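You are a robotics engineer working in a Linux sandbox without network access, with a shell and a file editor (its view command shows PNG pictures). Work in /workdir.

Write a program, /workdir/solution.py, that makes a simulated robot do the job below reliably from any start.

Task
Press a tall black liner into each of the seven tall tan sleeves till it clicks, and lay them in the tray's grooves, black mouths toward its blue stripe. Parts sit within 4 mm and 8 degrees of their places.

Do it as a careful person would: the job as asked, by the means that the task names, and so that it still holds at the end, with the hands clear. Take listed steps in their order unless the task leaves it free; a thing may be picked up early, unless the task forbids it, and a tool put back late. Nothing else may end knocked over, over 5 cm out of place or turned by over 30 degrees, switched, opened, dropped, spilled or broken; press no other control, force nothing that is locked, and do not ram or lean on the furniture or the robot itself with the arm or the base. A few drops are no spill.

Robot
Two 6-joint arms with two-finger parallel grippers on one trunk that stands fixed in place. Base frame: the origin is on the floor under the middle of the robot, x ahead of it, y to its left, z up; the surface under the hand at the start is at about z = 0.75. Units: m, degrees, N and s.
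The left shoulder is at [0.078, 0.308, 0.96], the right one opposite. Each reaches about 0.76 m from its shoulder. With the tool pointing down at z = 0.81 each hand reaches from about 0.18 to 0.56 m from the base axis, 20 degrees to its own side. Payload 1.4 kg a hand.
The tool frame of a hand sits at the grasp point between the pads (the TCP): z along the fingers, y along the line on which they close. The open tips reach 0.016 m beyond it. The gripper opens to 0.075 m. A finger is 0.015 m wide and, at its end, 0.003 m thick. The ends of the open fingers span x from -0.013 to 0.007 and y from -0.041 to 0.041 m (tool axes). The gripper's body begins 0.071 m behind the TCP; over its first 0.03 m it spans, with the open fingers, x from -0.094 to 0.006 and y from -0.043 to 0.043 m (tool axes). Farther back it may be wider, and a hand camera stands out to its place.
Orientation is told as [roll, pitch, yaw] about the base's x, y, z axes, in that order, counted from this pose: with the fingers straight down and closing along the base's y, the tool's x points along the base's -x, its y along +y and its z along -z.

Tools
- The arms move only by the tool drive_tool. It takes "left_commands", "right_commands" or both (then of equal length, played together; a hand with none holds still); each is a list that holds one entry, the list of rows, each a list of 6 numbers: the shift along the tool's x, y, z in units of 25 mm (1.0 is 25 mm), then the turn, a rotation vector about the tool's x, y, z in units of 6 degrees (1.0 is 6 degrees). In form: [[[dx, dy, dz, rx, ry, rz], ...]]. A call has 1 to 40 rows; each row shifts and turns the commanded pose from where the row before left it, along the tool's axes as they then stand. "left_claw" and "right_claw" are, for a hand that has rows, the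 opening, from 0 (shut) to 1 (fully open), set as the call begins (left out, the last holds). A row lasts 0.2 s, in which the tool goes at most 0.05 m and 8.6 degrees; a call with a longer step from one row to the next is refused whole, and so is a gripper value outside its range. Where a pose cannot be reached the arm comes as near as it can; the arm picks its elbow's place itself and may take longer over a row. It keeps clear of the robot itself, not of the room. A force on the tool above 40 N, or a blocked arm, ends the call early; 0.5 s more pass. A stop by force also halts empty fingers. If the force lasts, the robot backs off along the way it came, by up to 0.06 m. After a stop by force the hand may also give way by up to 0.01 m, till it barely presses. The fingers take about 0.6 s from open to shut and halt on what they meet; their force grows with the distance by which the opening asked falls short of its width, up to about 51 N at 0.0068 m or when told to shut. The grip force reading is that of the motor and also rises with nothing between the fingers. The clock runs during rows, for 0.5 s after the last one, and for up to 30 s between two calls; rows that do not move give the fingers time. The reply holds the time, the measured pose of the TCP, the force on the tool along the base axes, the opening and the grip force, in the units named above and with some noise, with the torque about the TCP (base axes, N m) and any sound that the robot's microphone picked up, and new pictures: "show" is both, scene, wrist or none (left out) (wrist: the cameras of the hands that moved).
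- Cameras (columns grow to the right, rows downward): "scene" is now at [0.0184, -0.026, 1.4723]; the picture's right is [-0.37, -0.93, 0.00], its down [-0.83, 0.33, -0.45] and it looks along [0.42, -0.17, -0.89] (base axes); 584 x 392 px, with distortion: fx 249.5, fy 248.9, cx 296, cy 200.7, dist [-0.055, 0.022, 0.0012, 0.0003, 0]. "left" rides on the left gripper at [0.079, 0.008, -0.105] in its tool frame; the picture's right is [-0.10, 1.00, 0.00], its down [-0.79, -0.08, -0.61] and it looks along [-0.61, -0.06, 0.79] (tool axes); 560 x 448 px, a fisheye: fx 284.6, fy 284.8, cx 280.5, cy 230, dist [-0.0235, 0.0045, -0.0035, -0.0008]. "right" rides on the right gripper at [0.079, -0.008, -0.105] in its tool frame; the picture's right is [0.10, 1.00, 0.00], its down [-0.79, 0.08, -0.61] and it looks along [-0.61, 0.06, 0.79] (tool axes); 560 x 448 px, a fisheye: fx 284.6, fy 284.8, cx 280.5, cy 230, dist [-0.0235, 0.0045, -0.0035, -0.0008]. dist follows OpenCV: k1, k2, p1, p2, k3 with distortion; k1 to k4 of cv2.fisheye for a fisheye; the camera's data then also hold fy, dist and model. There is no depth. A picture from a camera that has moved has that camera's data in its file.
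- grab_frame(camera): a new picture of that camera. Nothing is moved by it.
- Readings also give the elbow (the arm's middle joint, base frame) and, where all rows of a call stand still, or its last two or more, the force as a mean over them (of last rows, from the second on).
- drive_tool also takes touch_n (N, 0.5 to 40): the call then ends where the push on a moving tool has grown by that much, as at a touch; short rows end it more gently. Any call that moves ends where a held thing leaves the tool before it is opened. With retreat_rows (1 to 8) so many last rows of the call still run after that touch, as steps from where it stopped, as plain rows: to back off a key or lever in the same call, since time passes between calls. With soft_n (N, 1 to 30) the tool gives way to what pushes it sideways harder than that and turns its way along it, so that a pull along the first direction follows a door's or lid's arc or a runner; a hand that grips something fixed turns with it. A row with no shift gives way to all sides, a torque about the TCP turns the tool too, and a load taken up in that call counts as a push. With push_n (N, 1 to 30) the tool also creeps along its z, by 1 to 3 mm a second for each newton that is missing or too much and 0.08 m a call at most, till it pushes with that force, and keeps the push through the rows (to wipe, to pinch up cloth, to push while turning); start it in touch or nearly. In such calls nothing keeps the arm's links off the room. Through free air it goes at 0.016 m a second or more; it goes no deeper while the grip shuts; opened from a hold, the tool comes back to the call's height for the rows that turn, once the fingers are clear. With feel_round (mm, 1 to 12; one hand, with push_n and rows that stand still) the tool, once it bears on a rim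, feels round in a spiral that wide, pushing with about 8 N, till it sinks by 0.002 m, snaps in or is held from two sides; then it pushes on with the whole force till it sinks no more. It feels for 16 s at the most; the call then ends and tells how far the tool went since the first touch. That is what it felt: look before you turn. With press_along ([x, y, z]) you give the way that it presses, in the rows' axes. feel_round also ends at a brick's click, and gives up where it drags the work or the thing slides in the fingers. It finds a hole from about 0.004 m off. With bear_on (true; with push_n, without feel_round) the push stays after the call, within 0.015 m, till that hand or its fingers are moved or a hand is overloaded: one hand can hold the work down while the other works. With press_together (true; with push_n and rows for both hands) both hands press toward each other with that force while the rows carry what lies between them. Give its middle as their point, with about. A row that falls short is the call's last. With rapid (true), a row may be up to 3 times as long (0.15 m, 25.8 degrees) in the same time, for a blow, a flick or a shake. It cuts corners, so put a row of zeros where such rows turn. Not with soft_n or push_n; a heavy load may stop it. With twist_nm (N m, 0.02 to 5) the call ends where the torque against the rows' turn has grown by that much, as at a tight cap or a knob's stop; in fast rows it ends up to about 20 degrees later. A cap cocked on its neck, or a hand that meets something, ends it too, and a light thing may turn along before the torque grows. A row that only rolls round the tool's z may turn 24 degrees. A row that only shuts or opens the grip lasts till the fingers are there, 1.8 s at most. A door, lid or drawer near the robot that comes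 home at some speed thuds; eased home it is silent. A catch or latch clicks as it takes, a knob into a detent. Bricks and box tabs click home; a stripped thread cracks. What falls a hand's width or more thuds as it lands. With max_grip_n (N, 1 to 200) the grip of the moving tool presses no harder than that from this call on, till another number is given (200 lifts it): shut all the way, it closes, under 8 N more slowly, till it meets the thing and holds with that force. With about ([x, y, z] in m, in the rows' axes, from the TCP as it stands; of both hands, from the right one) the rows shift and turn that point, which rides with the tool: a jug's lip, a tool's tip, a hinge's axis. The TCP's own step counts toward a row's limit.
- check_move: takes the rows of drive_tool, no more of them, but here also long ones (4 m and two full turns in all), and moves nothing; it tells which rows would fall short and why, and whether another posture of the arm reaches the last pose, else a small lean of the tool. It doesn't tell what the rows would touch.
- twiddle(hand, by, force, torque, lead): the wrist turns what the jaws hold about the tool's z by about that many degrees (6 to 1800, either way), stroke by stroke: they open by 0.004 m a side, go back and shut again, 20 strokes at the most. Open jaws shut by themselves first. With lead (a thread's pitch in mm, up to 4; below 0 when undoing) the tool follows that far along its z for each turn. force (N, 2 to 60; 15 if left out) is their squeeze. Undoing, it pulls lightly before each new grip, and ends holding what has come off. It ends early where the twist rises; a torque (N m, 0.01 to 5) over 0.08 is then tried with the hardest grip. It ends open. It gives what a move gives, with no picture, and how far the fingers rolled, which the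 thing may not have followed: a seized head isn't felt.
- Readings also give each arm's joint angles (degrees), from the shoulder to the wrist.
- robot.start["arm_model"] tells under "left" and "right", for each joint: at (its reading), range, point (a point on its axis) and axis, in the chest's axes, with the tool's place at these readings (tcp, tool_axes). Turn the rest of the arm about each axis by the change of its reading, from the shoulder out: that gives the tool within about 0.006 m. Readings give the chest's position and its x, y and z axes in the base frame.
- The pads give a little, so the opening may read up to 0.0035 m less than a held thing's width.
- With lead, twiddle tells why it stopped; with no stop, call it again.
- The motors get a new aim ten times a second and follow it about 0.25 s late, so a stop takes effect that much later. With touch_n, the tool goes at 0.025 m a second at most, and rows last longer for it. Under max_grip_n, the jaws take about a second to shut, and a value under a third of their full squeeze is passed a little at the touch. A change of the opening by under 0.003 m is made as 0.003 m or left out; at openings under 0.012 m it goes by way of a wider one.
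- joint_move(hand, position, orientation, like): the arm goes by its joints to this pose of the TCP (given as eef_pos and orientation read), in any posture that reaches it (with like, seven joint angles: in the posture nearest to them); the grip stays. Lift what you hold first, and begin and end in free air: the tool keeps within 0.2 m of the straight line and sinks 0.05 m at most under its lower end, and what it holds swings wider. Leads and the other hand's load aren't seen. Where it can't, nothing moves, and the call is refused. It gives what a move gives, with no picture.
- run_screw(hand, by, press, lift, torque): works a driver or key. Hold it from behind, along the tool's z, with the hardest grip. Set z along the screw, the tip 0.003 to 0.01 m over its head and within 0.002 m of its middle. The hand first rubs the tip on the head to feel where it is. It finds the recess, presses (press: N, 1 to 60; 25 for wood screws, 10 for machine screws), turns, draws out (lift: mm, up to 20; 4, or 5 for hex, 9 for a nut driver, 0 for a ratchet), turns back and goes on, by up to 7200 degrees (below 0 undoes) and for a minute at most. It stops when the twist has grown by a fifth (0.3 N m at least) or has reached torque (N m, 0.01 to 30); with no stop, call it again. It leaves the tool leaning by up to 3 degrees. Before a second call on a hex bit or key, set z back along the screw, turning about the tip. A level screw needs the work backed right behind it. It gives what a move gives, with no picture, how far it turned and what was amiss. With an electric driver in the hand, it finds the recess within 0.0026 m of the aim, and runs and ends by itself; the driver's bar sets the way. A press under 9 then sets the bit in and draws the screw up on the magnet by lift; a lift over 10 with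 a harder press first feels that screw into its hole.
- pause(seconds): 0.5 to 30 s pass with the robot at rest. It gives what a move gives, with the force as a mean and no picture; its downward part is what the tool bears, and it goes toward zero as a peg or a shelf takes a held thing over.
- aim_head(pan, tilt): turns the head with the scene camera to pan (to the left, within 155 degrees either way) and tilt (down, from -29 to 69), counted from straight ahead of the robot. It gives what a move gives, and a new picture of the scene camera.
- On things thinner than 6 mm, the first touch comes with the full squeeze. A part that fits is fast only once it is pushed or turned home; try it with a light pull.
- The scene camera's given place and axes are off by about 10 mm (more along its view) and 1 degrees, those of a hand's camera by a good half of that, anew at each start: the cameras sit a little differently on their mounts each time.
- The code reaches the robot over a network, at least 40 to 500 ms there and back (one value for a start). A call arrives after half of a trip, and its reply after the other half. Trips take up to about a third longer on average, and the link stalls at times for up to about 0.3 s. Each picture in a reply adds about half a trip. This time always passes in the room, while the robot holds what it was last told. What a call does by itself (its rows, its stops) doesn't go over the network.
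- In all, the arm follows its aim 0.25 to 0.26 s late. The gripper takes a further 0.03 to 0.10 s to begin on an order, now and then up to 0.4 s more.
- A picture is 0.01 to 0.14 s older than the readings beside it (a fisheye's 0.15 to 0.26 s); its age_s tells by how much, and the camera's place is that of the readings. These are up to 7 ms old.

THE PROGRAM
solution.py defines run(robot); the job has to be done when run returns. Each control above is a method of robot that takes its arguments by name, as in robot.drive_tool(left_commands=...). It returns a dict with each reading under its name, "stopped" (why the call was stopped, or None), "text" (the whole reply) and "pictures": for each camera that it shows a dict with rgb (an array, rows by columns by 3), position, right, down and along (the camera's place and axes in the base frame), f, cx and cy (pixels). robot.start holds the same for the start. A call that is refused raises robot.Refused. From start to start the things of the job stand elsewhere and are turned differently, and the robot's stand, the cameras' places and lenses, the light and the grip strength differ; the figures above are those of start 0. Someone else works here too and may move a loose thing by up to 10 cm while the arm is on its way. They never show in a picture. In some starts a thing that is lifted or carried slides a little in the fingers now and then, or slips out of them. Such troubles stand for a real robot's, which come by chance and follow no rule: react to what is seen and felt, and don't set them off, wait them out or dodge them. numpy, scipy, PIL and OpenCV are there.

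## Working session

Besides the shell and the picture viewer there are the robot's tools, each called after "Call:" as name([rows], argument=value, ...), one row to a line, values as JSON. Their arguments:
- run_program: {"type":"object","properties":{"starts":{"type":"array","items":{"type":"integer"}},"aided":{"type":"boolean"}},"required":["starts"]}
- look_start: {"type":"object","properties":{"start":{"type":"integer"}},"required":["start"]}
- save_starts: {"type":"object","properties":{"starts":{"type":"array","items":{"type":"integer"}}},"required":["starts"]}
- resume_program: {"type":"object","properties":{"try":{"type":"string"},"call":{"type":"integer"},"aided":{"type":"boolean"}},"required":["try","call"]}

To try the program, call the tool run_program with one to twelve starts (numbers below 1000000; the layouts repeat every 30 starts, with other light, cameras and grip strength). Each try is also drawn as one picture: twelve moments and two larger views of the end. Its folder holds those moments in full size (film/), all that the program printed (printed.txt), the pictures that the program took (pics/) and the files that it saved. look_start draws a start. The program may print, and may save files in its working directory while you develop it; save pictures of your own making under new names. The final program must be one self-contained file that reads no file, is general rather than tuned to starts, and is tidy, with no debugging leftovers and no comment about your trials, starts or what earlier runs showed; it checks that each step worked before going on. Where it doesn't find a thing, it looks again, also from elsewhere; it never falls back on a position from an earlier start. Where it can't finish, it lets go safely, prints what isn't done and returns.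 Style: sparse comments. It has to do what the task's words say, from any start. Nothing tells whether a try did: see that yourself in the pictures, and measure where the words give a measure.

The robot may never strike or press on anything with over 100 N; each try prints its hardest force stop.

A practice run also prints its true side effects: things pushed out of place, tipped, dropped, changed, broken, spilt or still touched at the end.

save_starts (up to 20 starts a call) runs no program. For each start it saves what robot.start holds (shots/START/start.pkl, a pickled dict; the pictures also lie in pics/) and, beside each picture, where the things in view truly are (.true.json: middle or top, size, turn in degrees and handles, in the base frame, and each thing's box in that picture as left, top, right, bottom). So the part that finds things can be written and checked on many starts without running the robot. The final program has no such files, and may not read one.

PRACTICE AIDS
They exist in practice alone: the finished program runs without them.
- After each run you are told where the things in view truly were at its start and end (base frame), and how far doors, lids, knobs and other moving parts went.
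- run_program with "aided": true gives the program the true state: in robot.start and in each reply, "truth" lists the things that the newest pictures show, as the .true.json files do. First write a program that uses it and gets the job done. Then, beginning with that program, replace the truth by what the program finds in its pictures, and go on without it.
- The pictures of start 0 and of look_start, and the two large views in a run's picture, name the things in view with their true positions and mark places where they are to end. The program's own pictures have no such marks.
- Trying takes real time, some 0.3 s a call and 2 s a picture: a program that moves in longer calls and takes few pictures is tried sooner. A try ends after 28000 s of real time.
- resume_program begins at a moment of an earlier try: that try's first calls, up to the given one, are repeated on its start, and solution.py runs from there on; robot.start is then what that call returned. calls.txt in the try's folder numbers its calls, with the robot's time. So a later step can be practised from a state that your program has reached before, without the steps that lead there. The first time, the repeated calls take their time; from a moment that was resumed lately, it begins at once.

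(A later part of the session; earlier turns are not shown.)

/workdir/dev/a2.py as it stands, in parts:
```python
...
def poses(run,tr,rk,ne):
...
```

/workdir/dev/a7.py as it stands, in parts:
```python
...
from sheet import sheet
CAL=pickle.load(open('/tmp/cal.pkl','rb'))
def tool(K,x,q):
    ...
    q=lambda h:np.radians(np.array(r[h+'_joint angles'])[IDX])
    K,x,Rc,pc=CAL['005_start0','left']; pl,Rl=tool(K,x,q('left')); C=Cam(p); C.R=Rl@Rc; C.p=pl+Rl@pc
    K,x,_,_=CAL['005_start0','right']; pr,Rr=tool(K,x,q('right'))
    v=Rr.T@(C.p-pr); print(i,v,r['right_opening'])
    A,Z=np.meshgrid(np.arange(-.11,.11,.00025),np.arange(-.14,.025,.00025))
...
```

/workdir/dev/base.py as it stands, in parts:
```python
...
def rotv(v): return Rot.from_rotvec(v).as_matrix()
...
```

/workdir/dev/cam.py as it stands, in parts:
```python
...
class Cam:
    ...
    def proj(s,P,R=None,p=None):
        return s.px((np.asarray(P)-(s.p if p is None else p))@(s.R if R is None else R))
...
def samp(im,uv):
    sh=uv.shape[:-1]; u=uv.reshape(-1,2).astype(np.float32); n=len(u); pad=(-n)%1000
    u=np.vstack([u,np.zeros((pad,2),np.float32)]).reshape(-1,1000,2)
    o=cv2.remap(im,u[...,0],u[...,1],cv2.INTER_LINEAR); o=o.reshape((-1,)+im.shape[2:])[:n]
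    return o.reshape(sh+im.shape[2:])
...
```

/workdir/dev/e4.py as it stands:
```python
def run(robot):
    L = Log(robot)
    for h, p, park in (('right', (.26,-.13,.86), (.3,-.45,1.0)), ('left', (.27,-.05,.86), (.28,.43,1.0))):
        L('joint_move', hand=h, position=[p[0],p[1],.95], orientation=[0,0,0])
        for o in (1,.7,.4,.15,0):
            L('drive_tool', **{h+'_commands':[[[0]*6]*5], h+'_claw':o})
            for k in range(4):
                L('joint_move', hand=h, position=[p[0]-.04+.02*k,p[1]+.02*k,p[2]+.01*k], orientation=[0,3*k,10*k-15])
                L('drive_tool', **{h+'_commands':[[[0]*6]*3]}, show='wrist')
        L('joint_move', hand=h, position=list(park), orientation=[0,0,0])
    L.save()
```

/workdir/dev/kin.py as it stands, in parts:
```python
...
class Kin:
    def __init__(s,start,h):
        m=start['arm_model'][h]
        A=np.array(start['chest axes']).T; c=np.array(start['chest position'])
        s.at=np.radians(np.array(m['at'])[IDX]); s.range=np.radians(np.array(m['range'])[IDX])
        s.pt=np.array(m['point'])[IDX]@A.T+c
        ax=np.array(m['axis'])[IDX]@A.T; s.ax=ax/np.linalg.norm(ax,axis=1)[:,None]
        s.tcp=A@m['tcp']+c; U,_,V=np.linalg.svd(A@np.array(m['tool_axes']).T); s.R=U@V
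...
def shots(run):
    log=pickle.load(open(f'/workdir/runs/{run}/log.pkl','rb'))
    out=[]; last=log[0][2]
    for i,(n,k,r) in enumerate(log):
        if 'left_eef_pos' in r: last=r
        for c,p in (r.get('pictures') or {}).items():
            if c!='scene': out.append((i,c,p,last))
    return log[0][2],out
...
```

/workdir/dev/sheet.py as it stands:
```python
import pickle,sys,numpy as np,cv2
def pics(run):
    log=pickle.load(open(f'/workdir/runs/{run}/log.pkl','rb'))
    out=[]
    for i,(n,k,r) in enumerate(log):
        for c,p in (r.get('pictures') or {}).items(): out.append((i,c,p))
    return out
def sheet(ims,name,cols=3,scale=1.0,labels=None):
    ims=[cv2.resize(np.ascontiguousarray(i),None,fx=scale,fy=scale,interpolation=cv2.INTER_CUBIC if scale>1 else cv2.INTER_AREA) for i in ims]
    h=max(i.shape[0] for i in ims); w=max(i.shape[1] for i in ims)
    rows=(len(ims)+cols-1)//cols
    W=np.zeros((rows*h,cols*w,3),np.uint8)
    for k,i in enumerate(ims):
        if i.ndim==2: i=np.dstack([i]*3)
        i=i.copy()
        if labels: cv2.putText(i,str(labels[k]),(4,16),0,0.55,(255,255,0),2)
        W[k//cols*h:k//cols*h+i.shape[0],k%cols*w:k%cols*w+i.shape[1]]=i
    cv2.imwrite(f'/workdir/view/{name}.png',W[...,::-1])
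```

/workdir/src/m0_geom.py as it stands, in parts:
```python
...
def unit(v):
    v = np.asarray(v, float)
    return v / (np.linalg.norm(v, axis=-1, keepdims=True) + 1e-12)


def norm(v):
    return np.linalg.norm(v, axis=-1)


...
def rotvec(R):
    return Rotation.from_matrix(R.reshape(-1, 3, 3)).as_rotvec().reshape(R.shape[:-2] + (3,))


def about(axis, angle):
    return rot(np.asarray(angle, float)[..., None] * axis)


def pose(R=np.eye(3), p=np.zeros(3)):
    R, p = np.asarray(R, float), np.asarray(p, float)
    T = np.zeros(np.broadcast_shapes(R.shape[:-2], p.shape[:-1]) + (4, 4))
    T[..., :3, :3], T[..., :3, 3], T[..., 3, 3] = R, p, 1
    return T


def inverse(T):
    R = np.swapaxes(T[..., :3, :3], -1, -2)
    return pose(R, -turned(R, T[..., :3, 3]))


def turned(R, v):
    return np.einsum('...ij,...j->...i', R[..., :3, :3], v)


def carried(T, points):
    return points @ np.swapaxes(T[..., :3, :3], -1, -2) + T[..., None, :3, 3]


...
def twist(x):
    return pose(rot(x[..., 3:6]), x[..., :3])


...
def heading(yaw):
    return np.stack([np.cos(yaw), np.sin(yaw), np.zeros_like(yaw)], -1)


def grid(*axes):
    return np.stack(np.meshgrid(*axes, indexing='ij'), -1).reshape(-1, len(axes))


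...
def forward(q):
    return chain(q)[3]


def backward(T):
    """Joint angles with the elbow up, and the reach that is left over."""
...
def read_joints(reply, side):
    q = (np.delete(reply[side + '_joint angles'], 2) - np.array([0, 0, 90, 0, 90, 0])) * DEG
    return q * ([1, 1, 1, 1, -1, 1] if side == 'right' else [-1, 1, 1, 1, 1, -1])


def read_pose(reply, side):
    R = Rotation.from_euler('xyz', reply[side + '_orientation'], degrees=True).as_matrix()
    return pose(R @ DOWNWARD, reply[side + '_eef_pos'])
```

View /workdir/view/a.png

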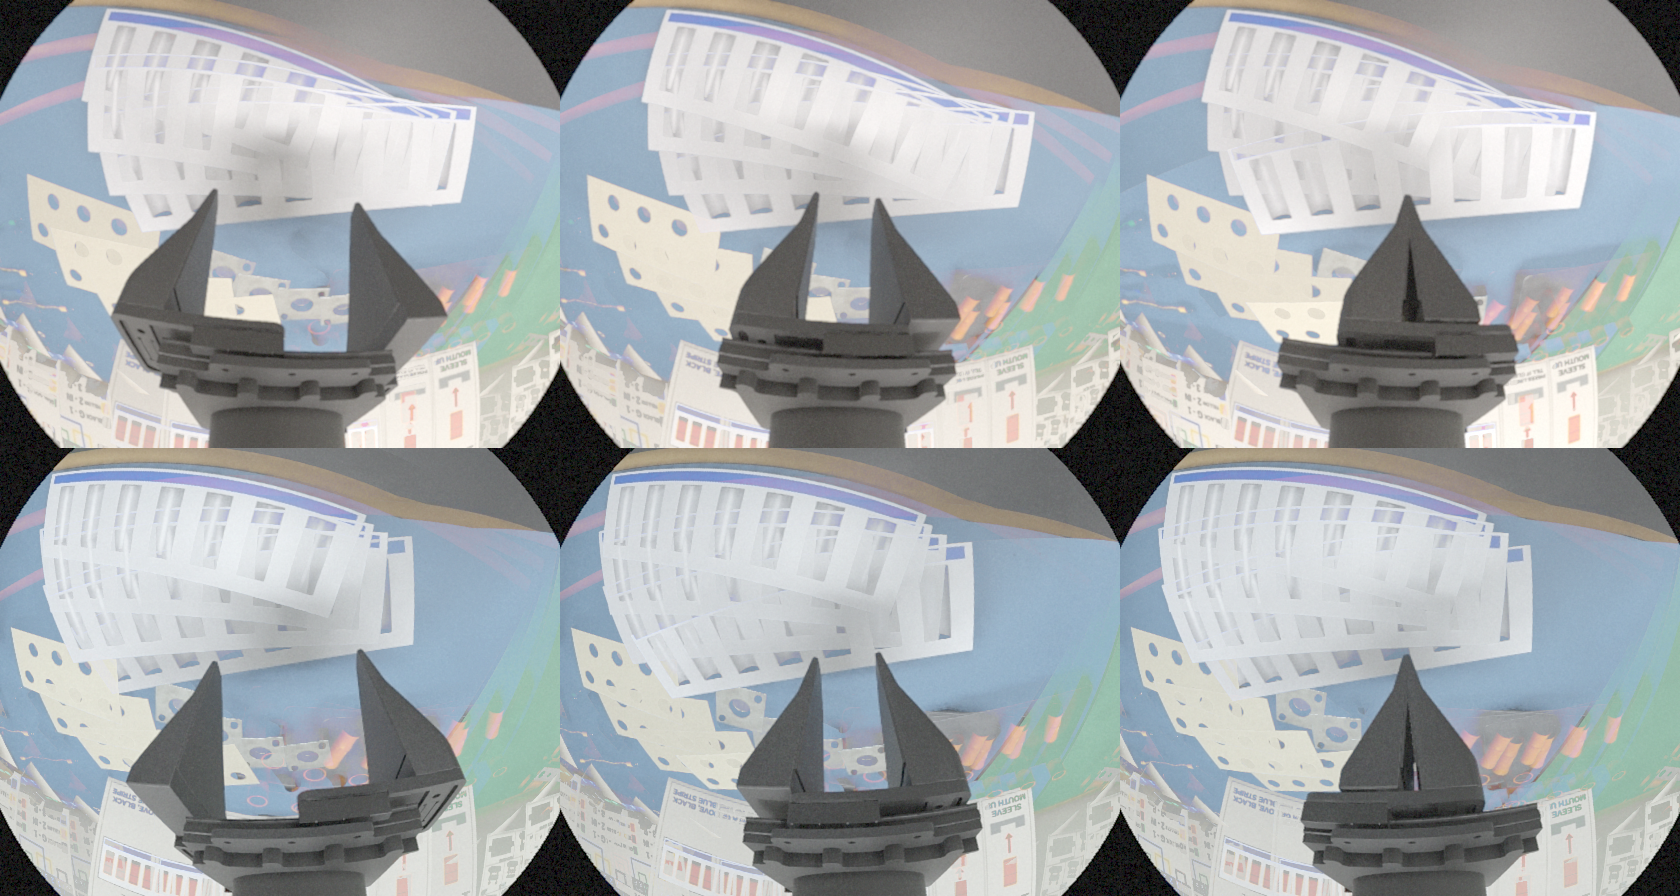

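```bash
cd /workdir/dev; cat > a8.py <<'E'
from cam import *
from sheet import sheet
np.set_printoptions(suppress=True,precision=2,linewidth=200)
CAL=pickle.load(open('/tmp/cal.pkl','rb'))
st,S=shots('007_start0')
zo=np.array([14,8,0,-10,-20,-30,-40,-50.]); zi=np.array([10,0,-10,-20,-30.])
x0=np.r_[[3,4,5.5,7.5,10,14,18,22],[7]*8,[0,0,0,0,0],[-10,-21,-31,-42,-54],np.zeros(12),1.5]
def curves(x,o,sg):
    A=np.c_[x[8:16],sg*(o*500+x[:8]),zo]; B=np.c_[x[21:26],sg*(o*500+x[16:21]),zi]; P=[];T=[];N=[]
    for Cv,n in ((A,sg),(B,-sg)):
        for a,b in zip(Cv[:-1],Cv[1:]):
            for t in (.17,.5,.83): P.append(a+t*(b-a));T.append((b-a)/np.linalg.norm(b-a));N.append([0,n,0])
    P.append([7,sg*(o*500+x[38]),16]);T.append([0,1,0]);N.append([.6,0,.8])
    return np.array(P)*1e-3,np.array(T,float),np.array(N,float)
def campose(x,h):
    K,_,Rc,pc=CAL['005_start0',h]; d=x[26:32] if h=='right' else x[32:38]
    return Rc@rotv(np.radians(d[3:])),pc+d[:3]*1e-3
def edges2(C,im,P,T,N,rad):
    u=C.proj(P); t=C.proj(P+T*1e-3)-u; t/=np.linalg.norm(t,axis=1)[:,None]
    n=np.c_[t[:,1],-t[:,0]]; n*=np.sign(np.sum(n*(C.proj(P+N*1e-3)-u),1))[:,None]
    o=np.arange(-rad-1,rad+1.01,.5); g=u[:,None]+n[:,None]*o[None,:,None]
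    pr=samp(im,g); d=-(pr[:,:-2]-pr[:,2:]); k=np.clip(d.argmax(1),1,d.shape[1]-2); i=np.arange(len(k))
    a,b,c=d[i,k-1],d[i,k],d[i,k+1]; off=o[k+1]+.5*np.clip(.5*(a-c)/(a-2*b+c-1e-9),-1,1)
    return (b>8)&(b>=a)&(b>=c),u+n*off[:,None],n
data=[]
for h in ['right','left']:
    Q=[s for s in S[2:] if s[1]==h]
    for k in range(4):
        im=np.mean([q[2]['rgb'].max(2) for q in Q[4*k:4*k+4]],0).astype(np.float32)
        data.append((h,Q[4*k][3][h+'_opening'],Cam(Q[0][2]),cv2.GaussianBlur(im,(0,0),.7)))
x=x0.copy()
for rad in (9,6,4,3,2,2):
    M=[]
    for h,o,C,im in data:
        C.R,C.p=campose(x,h)
        for sg in (-1,1):
            ok,m,n=edges2(C,im,*curves(x,o,sg),rad)
            if o<.025: ok[21:33]=False
            M.append((h,o,C,sg,ok,m,n))
    def res(x):
        E=[]
        for h,o,C,sg,ok,m,n in M:
            w=np.r_[np.ones(33),3]
            E.append((w*np.sum((C.proj(curves(x,o,sg)[0],*campose(x,h))-m)*n,1))[ok]/.2)
        sd=np.r_[[3]*8,[.1,.2]+[1]*6,[1]*5,[5]*5,5,5,5,.3,.3,.3,5,5,5,.3,.3,.3,.2]
        return np.r_[np.concatenate(E),(x-x0)/sd]
    r=least_squares(res,x,loss='soft_l1'); x=r.x
print('med',np.median(abs(r.fun[:-39]))*.2); print('outer y',x[:8],'x',x[8:16],'\ninner y',x[16:21],'x',x[21:26],'\ncam',x[26:32],x[32:38])
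for h in ['right','left']: print(h,campose(x,h)[1]*1e3)
out=[]
for h,o,C,im in data[0:3:2]+data[4:7:2]:
    C.R,C.p=campose(x,h); v=cv2.resize(np.dstack([np.clip(im*1.5,0,255)]*3).astype(np.uint8),None,fx=2,fy=2)
    for sg in (-1,1):
        for u in C.proj(curves(x,o,sg)[0]): cv2.circle(v,tuple(np.round(u*2+.5).astype(int)),1,(255,0,0),-1)
    out.append(v[340:740,200:960])
sheet(out,'a',cols=2)
E
python3 a8.py
```

```text
med 0.09182904383495702
outer y [ 3.12  4.28  5.69  7.52 11.38 15.57 20.   23.56] x [6.91 6.76 6.85 6.61 6.9  6.94 6.67 7.23] 
inner y [0.11 0.26 1.03 1.63 2.11] x [-10.09 -19.17 -28.93 -37.64 -46.16] 
cam [ 1.4  -1.07  5.45 -0.    0.34 -0.47] [ 1.16  0.44  4.13 -0.04 -0.1   0.15]
right [  84.37  -12.38 -113.27]
left [  88.35    5.13 -108.13]
```

View /workdir/view/a.png

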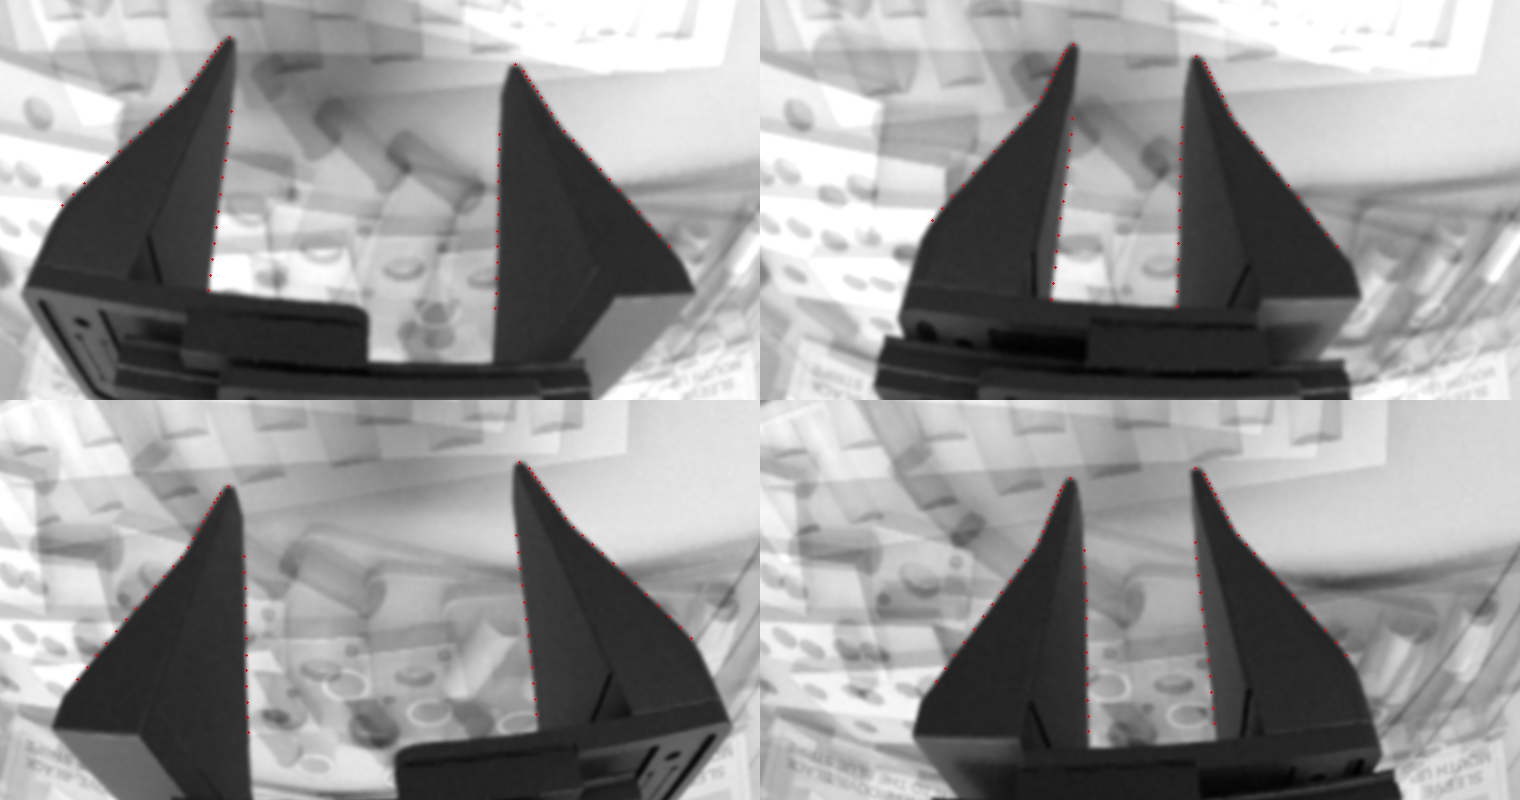

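```bash
cd /workdir/src && cat > m1_view.py <<'E'


# ---------------------------------------------------------------- pictures and edge fits

FINGER_BACK = np.array([[6.9, 3.1, 14], [6.8, 4.3, 8], [6.8, 5.7, 0], [6.7, 7.5, -10], [6.9, 11.4, -20],
                        [6.9, 15.6, -30], [6.8, 20.0, -40], [7.1, 23.6, -50]]) / 1000
FINGER_SLOPE = np.array([[-10.1, 0.1, 10], [-19.2, 0.3, 0], [-28.9, 1.0, -10], [-37.6, 1.6, -20],
                         [-46.2, 2.1, -30]]) / 1000
FINGER_END = np.array([[7, 0, 16], [7, 3, 16], [-4, 0, 16], [-4, 3, 16]]) / 1000
FINGER_ROOT = np.array([[7, 25, -58], [7, 26, -68], [7, 3, -68], [-62, 3, -45], [-62, 25, -68]]) / 1000


def on_finger(points, opening, side):
    return (points + EY * opening / 2) * [1, side, 1]


def finger_edges(opening):
    rows = []
    for side in (-1, 1):
        for line, outward in ((FINGER_BACK, side), (FINGER_SLOPE, -side)):
            line = on_finger(line, opening, side)
            rows += [(a + t * (b - a), unit(b - a), outward * EY) for a, b in zip(line, line[1:]) for t in (0.25, 0.75)]
        rows += 4 * [(on_finger(FINGER_END[:2].mean(0), opening, side), EY, np.array([0.6, 0, 0.8]))]
    return np.swapaxes(np.array(rows), 0, 1)


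def sample(image, uv):
    flat = np.asarray(uv, np.float32).reshape(-1, 2)
    count = len(flat)
    flat = np.vstack([flat, np.zeros((-count % 1024 + 1024, 2), np.float32)]).reshape(-1, 1024, 2)
    values = cv2.remap(image, flat, None, cv2.INTER_LINEAR).reshape((-1,) + image.shape[2:])
    return values[:count].reshape(np.shape(uv)[:-1] + image.shape[2:])


def linearised(misfit, x, scale):
    """Robust normal equations of a function that takes a batch of parameter vectors."""
    r = misfit(x + np.vstack([np.zeros(len(x)), 1e-6 * np.eye(len(x))]))
    J = (r[1:] - r[0]) / 1e-6
    weighted = J / (scale ** 2 + 2 * r[0] ** 2)
    return weighted @ J.T, weighted @ r[0]


class View:
    """A hand camera's picture. T is the camera's pose, tool the hand's, free the pixels that show the room."""

    def __init__(self, arm, reply):
        picture = reply['pictures'][arm.side]
        self.arm, self.opening = arm, reply[arm.side + '_opening']
        self.joints, self.rest = arm.readings(reply)
        self.slack = np.zeros(6)
        self.focal = np.array([picture['f'], picture['fy']])
        self.middle = np.array([picture['cx'], picture['cy']])
        self.lens = np.r_[np.asarray(picture['dist'], float)[::-1], 1]
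        self.rgb = cv2.GaussianBlur(picture['rgb'].astype(np.float32), (0, 0), 0.7)
        self.red, _, blue = cv2.split(self.rgb)
        self.light = np.maximum(self.red, blue)
        self.warmth = self.red - blue
        self.marks, self.finger_marks = {}, None
        self.place()

    def place(self, margin=3):
        self.tool = self.arm.true_pose(self.joints + self.slack) @ self.rest
        self.T = self.tool @ self.arm.mount()
        self.lit = np.zeros(self.red.shape, np.uint8)
        cv2.circle(self.lit, tuple(int(c) for c in self.middle), int(1.06 * self.focal[0]), 1, -1)
        self.lit[:2], self.lit[-2:], self.lit[:, :2], self.lit[:, -2:] = 0, 0, 0, 0
        hand = np.zeros_like(self.lit)
        for side in (-1, 1):
            for piece in (np.vstack([FINGER_END, FINGER_BACK[:4], FINGER_SLOPE[:3]]),
                          np.vstack([FINGER_BACK[3:], FINGER_SLOPE[2:], FINGER_ROOT])):
                self.fill(hand, carried(self.tool, on_finger(piece, self.opening, side)))
        self.fill(hand, carried(self.tool, grid([-0.07, 0.007], np.linspace(-0.05, 0.05, 7), [-0.066, -0.09])))
        hand[int(self.pixels(carried(self.tool, np.array([[0.007, 0, -0.075]])))[0, 1]):] = 1
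        hand = cv2.dilate(hand, cv2.getStructuringElement(cv2.MORPH_ELLIPSE, (2 * margin + 1,) * 2))
        self.free = (self.lit & (1 - hand)).astype(np.float32)

    def fill(self, mask, points, value=1):
        cv2.fillConvexPoly(mask, cv2.convexHull(np.round(self.pixels(points)).astype(np.int32)), value)

    def pixels(self, points, T=None):
        q = carried(inverse(self.T if T is None else T), np.asarray(points))
        r = np.hypot(q[..., 0], q[..., 1]) + 1e-12
        angle = np.minimum(np.arctan2(r, q[..., 2]), 1.4)
        return self.middle + self.focal * q[..., :2] * (angle * np.polyval(self.lens, angle ** 2) / r)[..., None]

    def values(self, image, points):
        return sample(image, self.pixels(points))

    def sees(self, points):
        return self.values(self.free, points) > 0.99

    def across(self, points, tangents, outward):
        """The pixels of edge points and their unit normals, pointing out of the thing."""
        at = self.pixels(points)
        normal = unit(self.pixels(points + 1e-4 * tangents) - at)[..., ::-1] * [1, -1]
        return at, normal * np.where(dot(normal, self.pixels(points + 1e-4 * outward) - at) < 0, -1, 1)[..., None]

    def edges(self, image, at, normal, reach, least, mask=None):
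        """Seeks along each normal where the image falls most. Gives: in view, found, and the pixel."""
        steps = np.arange(-reach - 1, reach + 1.01, 0.5)
        line = at[:, None] + normal[:, None] * steps[:, None]
        along = normal[:, None, ::-1] * [1, -1]
        profile = (sample(image, line - along) + sample(image, line) + sample(image, line + along)) / 3
        free = sample(self.free if mask is None else mask, line) > 0.99
        fall = (profile[:, :-2] - profile[:, 2:]) * (free[:, :-2] & free[:, 2:])
        best = np.clip(np.argmax(fall * (1 - 0.4 * (steps[1:-1] / reach) ** 2), 1), 1, len(steps) - 4)
        rows = np.arange(len(at))
        a, b, c = (fall[rows, best + k] for k in (-1, 0, 1))
        offset = steps[best + 1] + np.clip(0.25 * (a - c) / np.minimum(a - 2 * b + c, -1e-6), -0.5, 0.5)
        seen = free[:, len(steps) // 2 - 2:len(steps) // 2 + 3].all(1)
        found = seen & (b > least) & (b > 0.9 * np.maximum(a, c)) & (np.minimum(a, c) > 0)
        return seen, found, at + normal * offset[:, None]


# ---------------------------------------------------------------- the fixtures

def rectangle(x, y, half_x, half_y, sign=1):
    rows = []
    for side in (-1, 1):
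        rows += [((x + side * half_x, y + t, 0), sign * side * EX) for t in spaced(half_y)]
        rows += [((x + t, y + side * half_y, 0), sign * side * EY) for t in spaced(half_x)]
    return rows


def spaced(half, step=0.007):
    return np.linspace(0.003 - half, half - 0.003, max(2, int(2 * half / step)))


def hole(x, y, radius):
    return [((x + radius * d[0], y + radius * d[1], 0), -d) for d in heading(np.arange(8) * np.pi / 4)]


class Fixture:
    """A bright block on the table, known by the edges of its top. where is (x, y, yaw)."""

    def __init__(self, half, height, inner_edges, loose=True):
        self.half, self.top, self.loose = np.array(half), TABLE + height, loose
        outline = rectangle(0, 0, *half)
        self.points, self.outward = np.swapaxes(np.array(outline + inner_edges, float), 0, 1)
        self.outline = np.arange(len(self.points)) < len(outline)
        self.where = None

    def frame(self, where=None):
        where = self.where if where is None else where
        return pose(about(UP, where[..., 2]), where * [1, 1, 0] + self.top * UP)

    def across(self, view):
        T = self.frame()
        outward = turned(T, self.outward)
        return view.across(carried(T, self.points), np.cross(UP, outward), outward)

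    def guesses(self, view, scales=(1,)):
        """The likeliest places in a picture, from a template match on its top view."""
        cell, corner = 0.003, np.array([0.08, -0.62])
        xy = corner + cell * np.moveaxis(np.mgrid[:250, :380], 0, -1)
        uv = view.pixels(np.dstack([xy, np.full(xy.shape[:2], self.top)]))
        free = (sample(view.free, uv) > 0.99).astype(np.float32)
        bright = np.log(sample(view.red, uv) + 25)
        bright = cv2.GaussianBlur(np.clip(bright - np.median(bright[free > 0]), 0, 0.6) * free, (0, 0), 1)
        bright += 0.3 * (1 - cv2.GaussianBlur(free, (0, 0), 1))
        size = int(norm(self.half) * 1.25 / cell) + 4
        depths = np.where(self.outline, 0.005, 0.003)[:, None]
        best, choice = np.full(free.shape, -1, np.float32), np.zeros(free.shape + (2,))
        for scale, yaw in grid(scales, np.arange(-180, 180, 4) * DEG):
            kernel = np.zeros((2 * size + 1,) * 2, np.float32)
            for sign in (-1, 1):
                p = (self.points + sign * depths * self.outward) @ about(UP, yaw).T * scale
                np.add.at(kernel, tuple(np.round(p[:, :2] / cell).astype(int).T + size), -sign / len(p))
            score = cv2.filter2D(bright, -1, kernel)
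            choice[score > best] = yaw, scale
            best = np.maximum(best, score)
        for _ in range(4):
            i, j = np.unravel_index(np.argmax(best), best.shape)
            yield np.r_[xy[i, j], choice[i, j, 0]]
            best[max(i - 8, 0):i + 9, max(j - 8, 0):j + 9] = -1


GROOVES = 0.044 * np.arange(-3, 4)


def fixtures():
    """The tray's stripe lies toward its own -y."""
    holes = [(x, 0.026) for x in (-0.078, -0.026, 0.026, 0.078)] + [(x, -0.026) for x in (-0.052, 0, 0.052)]
    return (Fixture((0.165, 0.05), 0.012, rectangle(0, -0.042, 0.158, 0.005, -1)),
            Fixture((0.104, 0.052), 0.016, [e for x, y in holes for e in hole(x, y, 0.0107)]),
            Fixture((0.03, 0.03), 0.02, [], loose=False))


# ---------------------------------------------------------------- calibration

ARM_DOUBT = np.r_[[0.012] * 3, [1.5 * DEG] * 3, [2 * DEG] * 3, [4 * DEG] * 3, [0.007] * 3, [0.7 * DEG] * 3,
                  [0.5 * DEG] * 4]
SLACK = np.array([0.1, 0.08, 0.08, 0.15, 0.15, 0.15]) * DEG


class ArmModel:
    """Turns readings into true poses. errors: base (6), joint zeros (6), camera mount (6), sag (4)."""

    def __init__(self, start, side):
        self.side, self.sign = side, 1 if side == 'left' else -1
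        chest = pose(np.array(start['chest axes']).T, start['chest position'])
        self.shoulder = chest @ pose(p=[0.06, 0.3 * self.sign, 0])
        self.errors = np.zeros(len(ARM_DOUBT))
        picture = start['pictures'][side]
        axes = Rotation.from_matrix(np.array([picture[k] for k in ('right', 'down', 'along')]).T).as_matrix()
        self.nominal_mount = inverse(read_pose(start, side)) @ pose(axes, picture['position'])

    def readings(self, reply):
        """The joint angles, and the small pose that makes up for their rounding."""
        q = read_joints(reply, self.side)
        return q, inverse(self.shoulder @ forward(q)) @ read_pose(reply, self.side)

    def bent(self, q, errors):
        pitch = np.cumsum(q[..., 1:4], -1)
        fore, hand = np.cos(pitch[..., 1]), np.cos(pitch[..., 2]) * np.cos(q[..., 4])
        load = np.stack([np.sin(pitch[..., 0]) + fore - 1.2, fore - 0.7, hand - 0.3,
                         -np.sin(pitch[..., 2]) * np.sin(q[..., 4]) * -1], -1)
        return errors[..., 6:12] + (errors[..., 18:22] * load) @ np.eye(6)[1:5]

    def true_pose(self, q, errors=None):
        errors = self.errors if errors is None else errors
        return self.shoulder @ twist(errors[..., :6]) @ forward(q + self.bent(q, errors))

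    def joints_for(self, T):
        q, spare = backward(inverse(self.shoulder @ twist(self.errors[:6])) @ T)
        return q - self.bent(q - self.errors[6:12], self.errors), spare

    def mount(self, errors=None):
        return self.nominal_mount @ twist((self.errors if errors is None else errors)[..., 12:18])


class Calibration:
    """A filter over both arms' errors and the fixtures' places, fed with the edges in every picture."""

    def __init__(self, arms, fixtures):
        self.arms, self.fixtures = arms, fixtures
        doubt = np.r_[ARM_DOUBT, ARM_DOUBT, np.ones(3 * len(fixtures))]
        self.mean, self.covariance = np.zeros(len(doubt)), np.diag(doubt ** 2)

    def slots(self, thing):
        size = len(ARM_DOUBT)
        if thing in self.arms:
            return size * self.arms.index(thing) + np.arange(size)
        return 2 * size + 3 * self.fixtures.index(thing) + np.arange(3)

    def state(self):
        return np.concatenate([a.errors for a in self.arms]
                              + [np.zeros(3) if f.where is None else f.where for f in self.fixtures])

    def adopt(self, x):
        for arm in self.arms:
            arm.errors = x[self.slots(arm)].copy()
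        for fixture in self.known():
            fixture.where = x[self.slots(fixture)].copy()

    def known(self):
        return [f for f in self.fixtures if f.where is not None]

    def restart(self, fixture, where):
        slots = self.slots(fixture)
        fixture.where, self.mean[slots] = where.copy(), where
        self.covariance[slots], self.covariance[:, slots] = 0, 0
        self.covariance[slots, slots] = [0.01, 0.01, 1]

    def misfit(self, view):
        arm, size = view.arm, len(ARM_DOUBT)

        def residuals(x):
            mount = arm.mount(x[:, :size])
            camera = arm.true_pose(view.joints + x[:, -6:], x[:, :size]) @ view.rest @ mount
            parts = [np.zeros((len(x), 0))]
            for fixture, (chosen, at, normal) in view.marks.items():
                k = size + 3 * self.fixtures.index(fixture)
                points = carried(fixture.frame(x[:, k:k + 3]), fixture.points[chosen])
                parts.append(dot(view.pixels(points, camera) - at, normal))
            if view.finger_marks:
                points, at, normal = view.finger_marks
                parts.append(dot(view.pixels(points, mount) - at, normal))
            return np.hstack(parts)
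        return residuals

    def solve(self, views, scale=0.7, rounds=2, keep=False):
        size = len(self.mean)
        x = np.concatenate([self.state()] + [v.slack for v in views])
        prior = np.diag(np.r_[np.zeros(size), np.tile(SLACK ** -2, len(views))])
        prior[:size, :size] = np.linalg.inv(self.covariance)
        for _ in range(rounds):
            H, g = prior.copy(), prior @ (x - np.r_[self.mean, np.zeros(len(x) - size)])
            for k, view in enumerate(views):
                slots = np.r_[self.slots(view.arm), 2 * len(ARM_DOUBT):size, size + 6 * k + np.arange(6)]
                H_view, g_view = linearised(self.misfit(view), x[slots], scale)
                H[np.ix_(slots, slots)] += H_view
                g[slots] += g_view
            x = x - np.linalg.solve(H, g)
        self.adopt(x)
        for k, view in enumerate(views):
            view.slack = x[size + 6 * k:][:6]
            view.place()
        if keep:
            self.mean, self.covariance = x[:size], np.linalg.inv(H)[:size, :size]

    def mark(self, view, reach, fixtures):
        """Finds the fixtures' edges. Gives for each how many are in view and the share that lies as foreseen."""
        view.marks, result = {}, {}
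        for fixture in fixtures:
            at, normal = fixture.across(view)
            seen, found, pixel = view.edges(view.red, at, normal, reach, 5)
            view.marks[fixture] = found, pixel[found], normal[found]
            result[fixture] = seen.mean(), np.sum(found & (norm(pixel - at) < 0.9)) / max(seen.sum(), 1)
        return result

    def lock(self, view, fixtures, reaches, others=()):
        for reach in reaches:
            self.mark(view, reach, fixtures)
            self.solve([*others, view], max(0.7, reach / 3))
        return self.mark(view, 2, fixtures)

    def aim(self, view, span):
        """Turns the camera's assumed pose until the known fixtures roughly cover their pictures."""
        points, outward = (np.vstack([f(x) for x in self.known()])[::2] for f in (
            lambda x: carried(x.frame(), x.points[x.outline]), lambda x: turned(x.frame(), x.outward[x.outline])))
        image, pivot = cv2.GaussianBlur(np.log(view.red + 25), (0, 0), 2), pose(p=0.13 * UP)
        for step in (span / 6, span / 18):
            tries = view.T @ pivot @ pose(rot(grid(*[np.arange(-6, 7) * step] * 3))) @ inverse(pivot)
            inner, outer = (view.pixels(points + d * outward, tries) for d in (-0.004, 0.004))
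            fall = np.clip(sample(image, inner) - sample(image, outer), -0.3, 0.5)
            view.T = tries[np.argmax(np.sum(fall * sample(view.free, inner) * sample(view.free, outer), 1))]

    def find_fingers(self, view):
        points, tangents, outward = finger_edges(view.opening)
        arm, slots = view.arm, self.slots(view.arm)
        dark, lit = -view.light, view.lit.astype(np.float32)
        if view.finger_marks is None and self.covariance[slots[12], slots[12]] > 0.003 ** 2:
            tries = arm.mount() @ pose(p=grid(*[np.arange(-10, 11) * 0.002] * 2, np.arange(-4, 5) * 0.005))
            inner, outer = (view.pixels(points + d * outward, tries) for d in (-0.0015, 0.0015))
            fall = np.minimum(np.log(sample(view.light, outer) + 15) - np.log(sample(view.light, inner) + 15), 0.8)
            mount = tries[np.argmax(np.sum(fall - sample(view.light, inner) / 200, 1))]
        else:
            mount = arm.mount()
        for reach in (5, 3, 2):
            view.tool = view.T @ inverse(mount)
            at, normal = view.across(carried(view.tool, points), turned(view.tool, tangents), turned(view.tool, outward))
            _, found, pixel = view.edges(dark, at, normal, reach, 5, lit)
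            view.finger_marks = points[found], pixel[found], normal[found]
            H, g = linearised(lambda x: dot(view.pixels(points[found], mount @ twist(x)) - pixel[found], normal[found]),
                              np.zeros(6), reach / 3)
            mount = mount @ twist(-np.linalg.solve(H + np.diag(ARM_DOUBT[12:18] ** -2), g))
        return mount

    def find(self, fixture, view, others=(), scales=(1,)):
        """Seeks a fixture anywhere in the picture; leaves everything as it was if it isn't there."""
        old = fixture.where, self.state(), self.mean.copy(), self.covariance.copy()
        rest = [f for f in self.known() if f is not fixture]
        for where in list(fixture.guesses(view, scales)):
            self.restart(fixture, where)
            in_view, share = self.lock(view, rest + [fixture], (9, 6, 4, 3, 2), others)[fixture]
            if in_view > 0.6 and share > 0.75:
                return True
            fixture.where, self.mean, self.covariance = old[0], old[2].copy(), old[3].copy()
            self.adopt(old[1])
            view.marks.pop(fixture)
            view.slack[:] = 0
            view.place()
        return False
E
cd ../dev; cat > lib.py <<'E'
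import sys,pickle,glob,time,json
src=''.join(open(f).read() for f in sorted(glob.glob('/workdir/src/m*.py')))
open('/tmp/joined.py','w').write(src)
exec(compile(src,'/tmp/joined.py','exec'))
np.set_printoptions(suppress=True,precision=2,linewidth=200)
from sheet import sheet
def truth(s):
    th=[]
    for c in ['scene','right','left']:
        for t in json.load(open(f'/workdir/shots/{s}/pics/000_{c}.true.json'))['things']:
            if not any(u['name']==t['name'] and u['centre']==t['centre'] for u in th): th.append(t)
    return th
E
cat > t2.py <<'E'
from lib import *
for s in range(40):
    st=pickle.load(open(f'../shots/{s}/start.pkl','rb')); t0=time.time()
    arms=[ArmModel(st,'right'),ArmModel(st,'left')]; fx=fixtures(); C=Calibration(arms,fx)
    v=View(arms[0],st); m=C.find_fingers(v); E=inverse(arms[0].nominal_mount)@m; arms[0].errors[12:18]=np.r_[E[:3,3],rotvec(E[:3,:3])]; v.place()
    vl=View(arms[1],st); ml=C.find_fingers(vl)
    ok=[C.find(fx[0],v,scales=(.88,1,1.12))]
    if ok[0]: ok+=[C.find(f,v) for f in fx[1:]]
    tr={t['name']:t for t in truth(s)}; t=tr['striped grooved tray']
    print(s,ok,len(v.finger_marks[0]),len(vl.finger_marks[0]),m[:3,3]*1e3,ml[:3,3]*1e3,'' if not ok[0] else ((fx[0].where-[*t['centre'][:2],t['yaw']*DEG])*[1e3,1e3,1/DEG]), (carried(inverse(fx[1].frame()),fx[2].frame()[None,:3,3])[0,:2]*1e3) if all(ok) else '',round(time.time()-t0,1))
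E
python3 t2.py
```

```text
0 [True, True, True] 52 51 [  84.23  -12.38 -113.43] [  88.18    4.54 -108.29] [-4.85  1.61 -0.42] [-184.19  -11.32] 2.1
1 [True, True, True] 52 51 [ 87.65  -1.51 -96.67] [ 79.14  12.76 -97.64] [ 8.41  0.86 -3.7 ] [-183.94  -11.26] 2.0
2 [True, True, True] 52 52 [  81.01    1.62 -109.56] [ 78.65   9.97 -99.33] [-8.42  0.07  0.11] [-184.82  -11.64] 2.0
3 [True, True, False] 52 50 [  73.     -7.4  -100.48] [  88.06    9.2  -111.31] [-3.45 -2.33  2.46]  2.1
4 [True, True, True] 51 52 [  75.35   -4.67 -104.79] [  79.91    2.53 -104.31] [26.85 -0.56 -2.22] [-180.72  -11.56] 2.1
5 [True, True, True] 52 52 [  81.59   -4.22 -105.97] [  79.87    5.23 -102.46] [-1.57  3.34 -1.42] [-184.18  -11.24] 2.0
6 [True, True, False] 49 52 [  84.76  -10.11 -100.85] [  79.27    7.44 -101.76] [-8.15  0.55  1.07]  2.0
7 [False] 48 51 [  76.     -9.21 -101.52] [ 76.85  14.33 -95.58]   1.2
8 [True, True, True] 51 52 [  85.5    -1.97 -115.22] [ 80.02   1.98 -97.64] [ 1.29 -4.71  1.02] [-183.23  -11.26] 2.0
9 [True, True, True] 52 51 [  82.14   -8.04 -104.62] [ 83.24   7.36 -96.98] [-2.25 -0.81 -1.07] [-184.99  -11.64] 2.0
10 [True, False, True] 48 52 [  86.01   -5.81 -110.27] [  78.58   11.54 -108.74] [ 22.79 -10.18  -3.51]  2.0
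11 [True, True, True] 48 45 [  68.96  -12.13 -101.08] [  79.25    4.62 -101.74] [-11.05  -1.17   1.96] [-184.06  -11.31] 2.0
12 [True, True, False] 52 51 [  82.71  -11.37 -107.02] [ 78.04   4.47 -99.75] [ 5.   -7.18 -5.24]  2.0
13 [True, True, False] 52 52 [  83.66  -13.82 -104.3 ] [  88.9     8.53 -110.62] [ 3.4   1.83 -0.79]  2.0
14 [True, True, True] 51 52 [  81.88   -7.71 -109.84] [ 80.22   4.83 -97.38] [-4.84 -1.37 -1.7 ] [-184.48  -11.41] 1.9
15 [True, True, False] 51 52 [  88.23   -7.85 -102.22] [  82.54   10.7  -111.34] [ 0.96  0.1  -4.19]  2.0
16 [True, True, True] 52 52 [ 69.02 -16.21 -97.73] [ 71.08   7.23 -95.57] [-7.86 -1.16 -0.62] [-183.44  -11.67] 1.9
17 [True, True, True] 49 52 [ 83.53  -6.83 -98.59] [ 68.54  11.85 -85.74] [ 2.88 -3.15 -0.24] [-183.97  -11.51] 1.8
18 [True, True, False] 50 51 [  82.2    -8.28 -104.22] [  84.3     3.64 -103.5 ] [-8.36  1.57  1.24]  2.1
19 [True, False, True] 50 52 [  86.52   -7.61 -107.32] [  83.43    9.82 -101.01] [ 11.75 -10.64  -2.21]  2.0
20 [True, True, False] 50 52 [  76.51   -8.82 -101.15] [  76.74    3.05 -109.06] [-8.84 -3.64  2.99]  2.1
21 [True, True, True] 52 52 [  85.12  -10.8  -106.27] [ 75.73   7.53 -99.72] [-8.86  0.23  1.01] [-184.23  -11.89] 1.9
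22 [True, True, False] 50 51 [  79.62   -9.39 -107.35] [  83.97    2.86 -106.99] [-6.36 -2.91  1.62]  2.1
23 [True, True, True] 49 51 [  82.1    -6.26 -105.47] [  78.84    3.02 -105.67] [-8.63 -0.24 -1.92] [-184.34  -11.31] 2.1
24 [True, False, True] 50 52 [  77.4   -11.95 -100.17] [  76.41   10.26 -110.28] [ 2.27 -1.18  0.69]  2.1
25 [True, True, False] 52 51 [  80.38   -4.74 -107.49] [  79.71    6.03 -104.5 ] [ 0.1  -2.    0.82]  2.1
26 [True, True, True] 51 51 [ 75.54  -8.22 -95.33] [  88.31   10.64 -110.07] [-1.19 -1.28  1.85] [-184.85  -11.44] 2.0
27 [True, True, True] 51 52 [  81.66   -6.75 -106.99] [ 70.57   6.54 -90.62] [-18.47  -5.59   2.72] [-184.14  -10.66] 2.0
28 [True, True, True] 48 51 [ 71.34  -6.01 -88.53] [  84.38    7.5  -102.02] [-1.69 -7.    3.96] [-184.31  -11.06] 2.1
29 [True, True, True] 51 51 [  81.97   -9.96 -105.97] [  86.96    4.47 -115.21] [-13.88  -2.5    2.99] [-184.64  -11.34] 2.1
30 [True, True, True] 52 51 [  82.96   -6.98 -108.74] [  75.45   10.19 -103.93] [-3.55  1.76 -0.3 ] [-184.51  -11.29] 2.1
31 [True, True, True] 52 51 [  87.71  -11.01 -106.14] [  78.74    8.49 -105.83] [ 7.74  0.42 -3.3 ] [-184.58  -11.23] 2.0
32 [True, True, True] 52 52 [  85.81   -7.81 -112.75] [  84.92    7.52 -116.67] [-4.69  1.68 -0.43] [-184.96  -11.65] 2.0
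33 [True, True, True] 50 51 [ 74.73  -4.63 -85.72] [  83.57   12.15 -110.57] [-4.08 -1.99  2.28] [-184.62  -11.63] 2.1
34 [False] 50 52 [  74.81   -3.99 -104.69] [ 79.55  13.53 -97.66]   1.3
35 [True, True, True] 52 50 [  79.66   -8.99 -106.4 ] [ 80.44  12.11 -98.42] [-1.81  2.16 -1.23] [-184.11  -11.27] 2.4
36 [True, False, True] 52 52 [ 75.46  -4.87 -98.72] [  79.09    6.68 -105.82] [-13.96  -6.28   1.39]  2.1
37 [False] 52 49 [  76.48   -8.68 -105.38] [ 75.3    9.59 -96.09]   1.3
38 [True, True, True] 48 52 [  83.02   -9.91 -109.53] [  79.3     7.87 -104.07] [ 2.35 -5.12  1.12] [-184.08  -11.3 ] 2.0
39 [True, True, True] 52 52 [ 72.68 -12.46 -90.45] [ 77.99   2.01 -99.31] [-2.84 -1.25 -1.3 ] [-184.31  -11.61] 2.0
```

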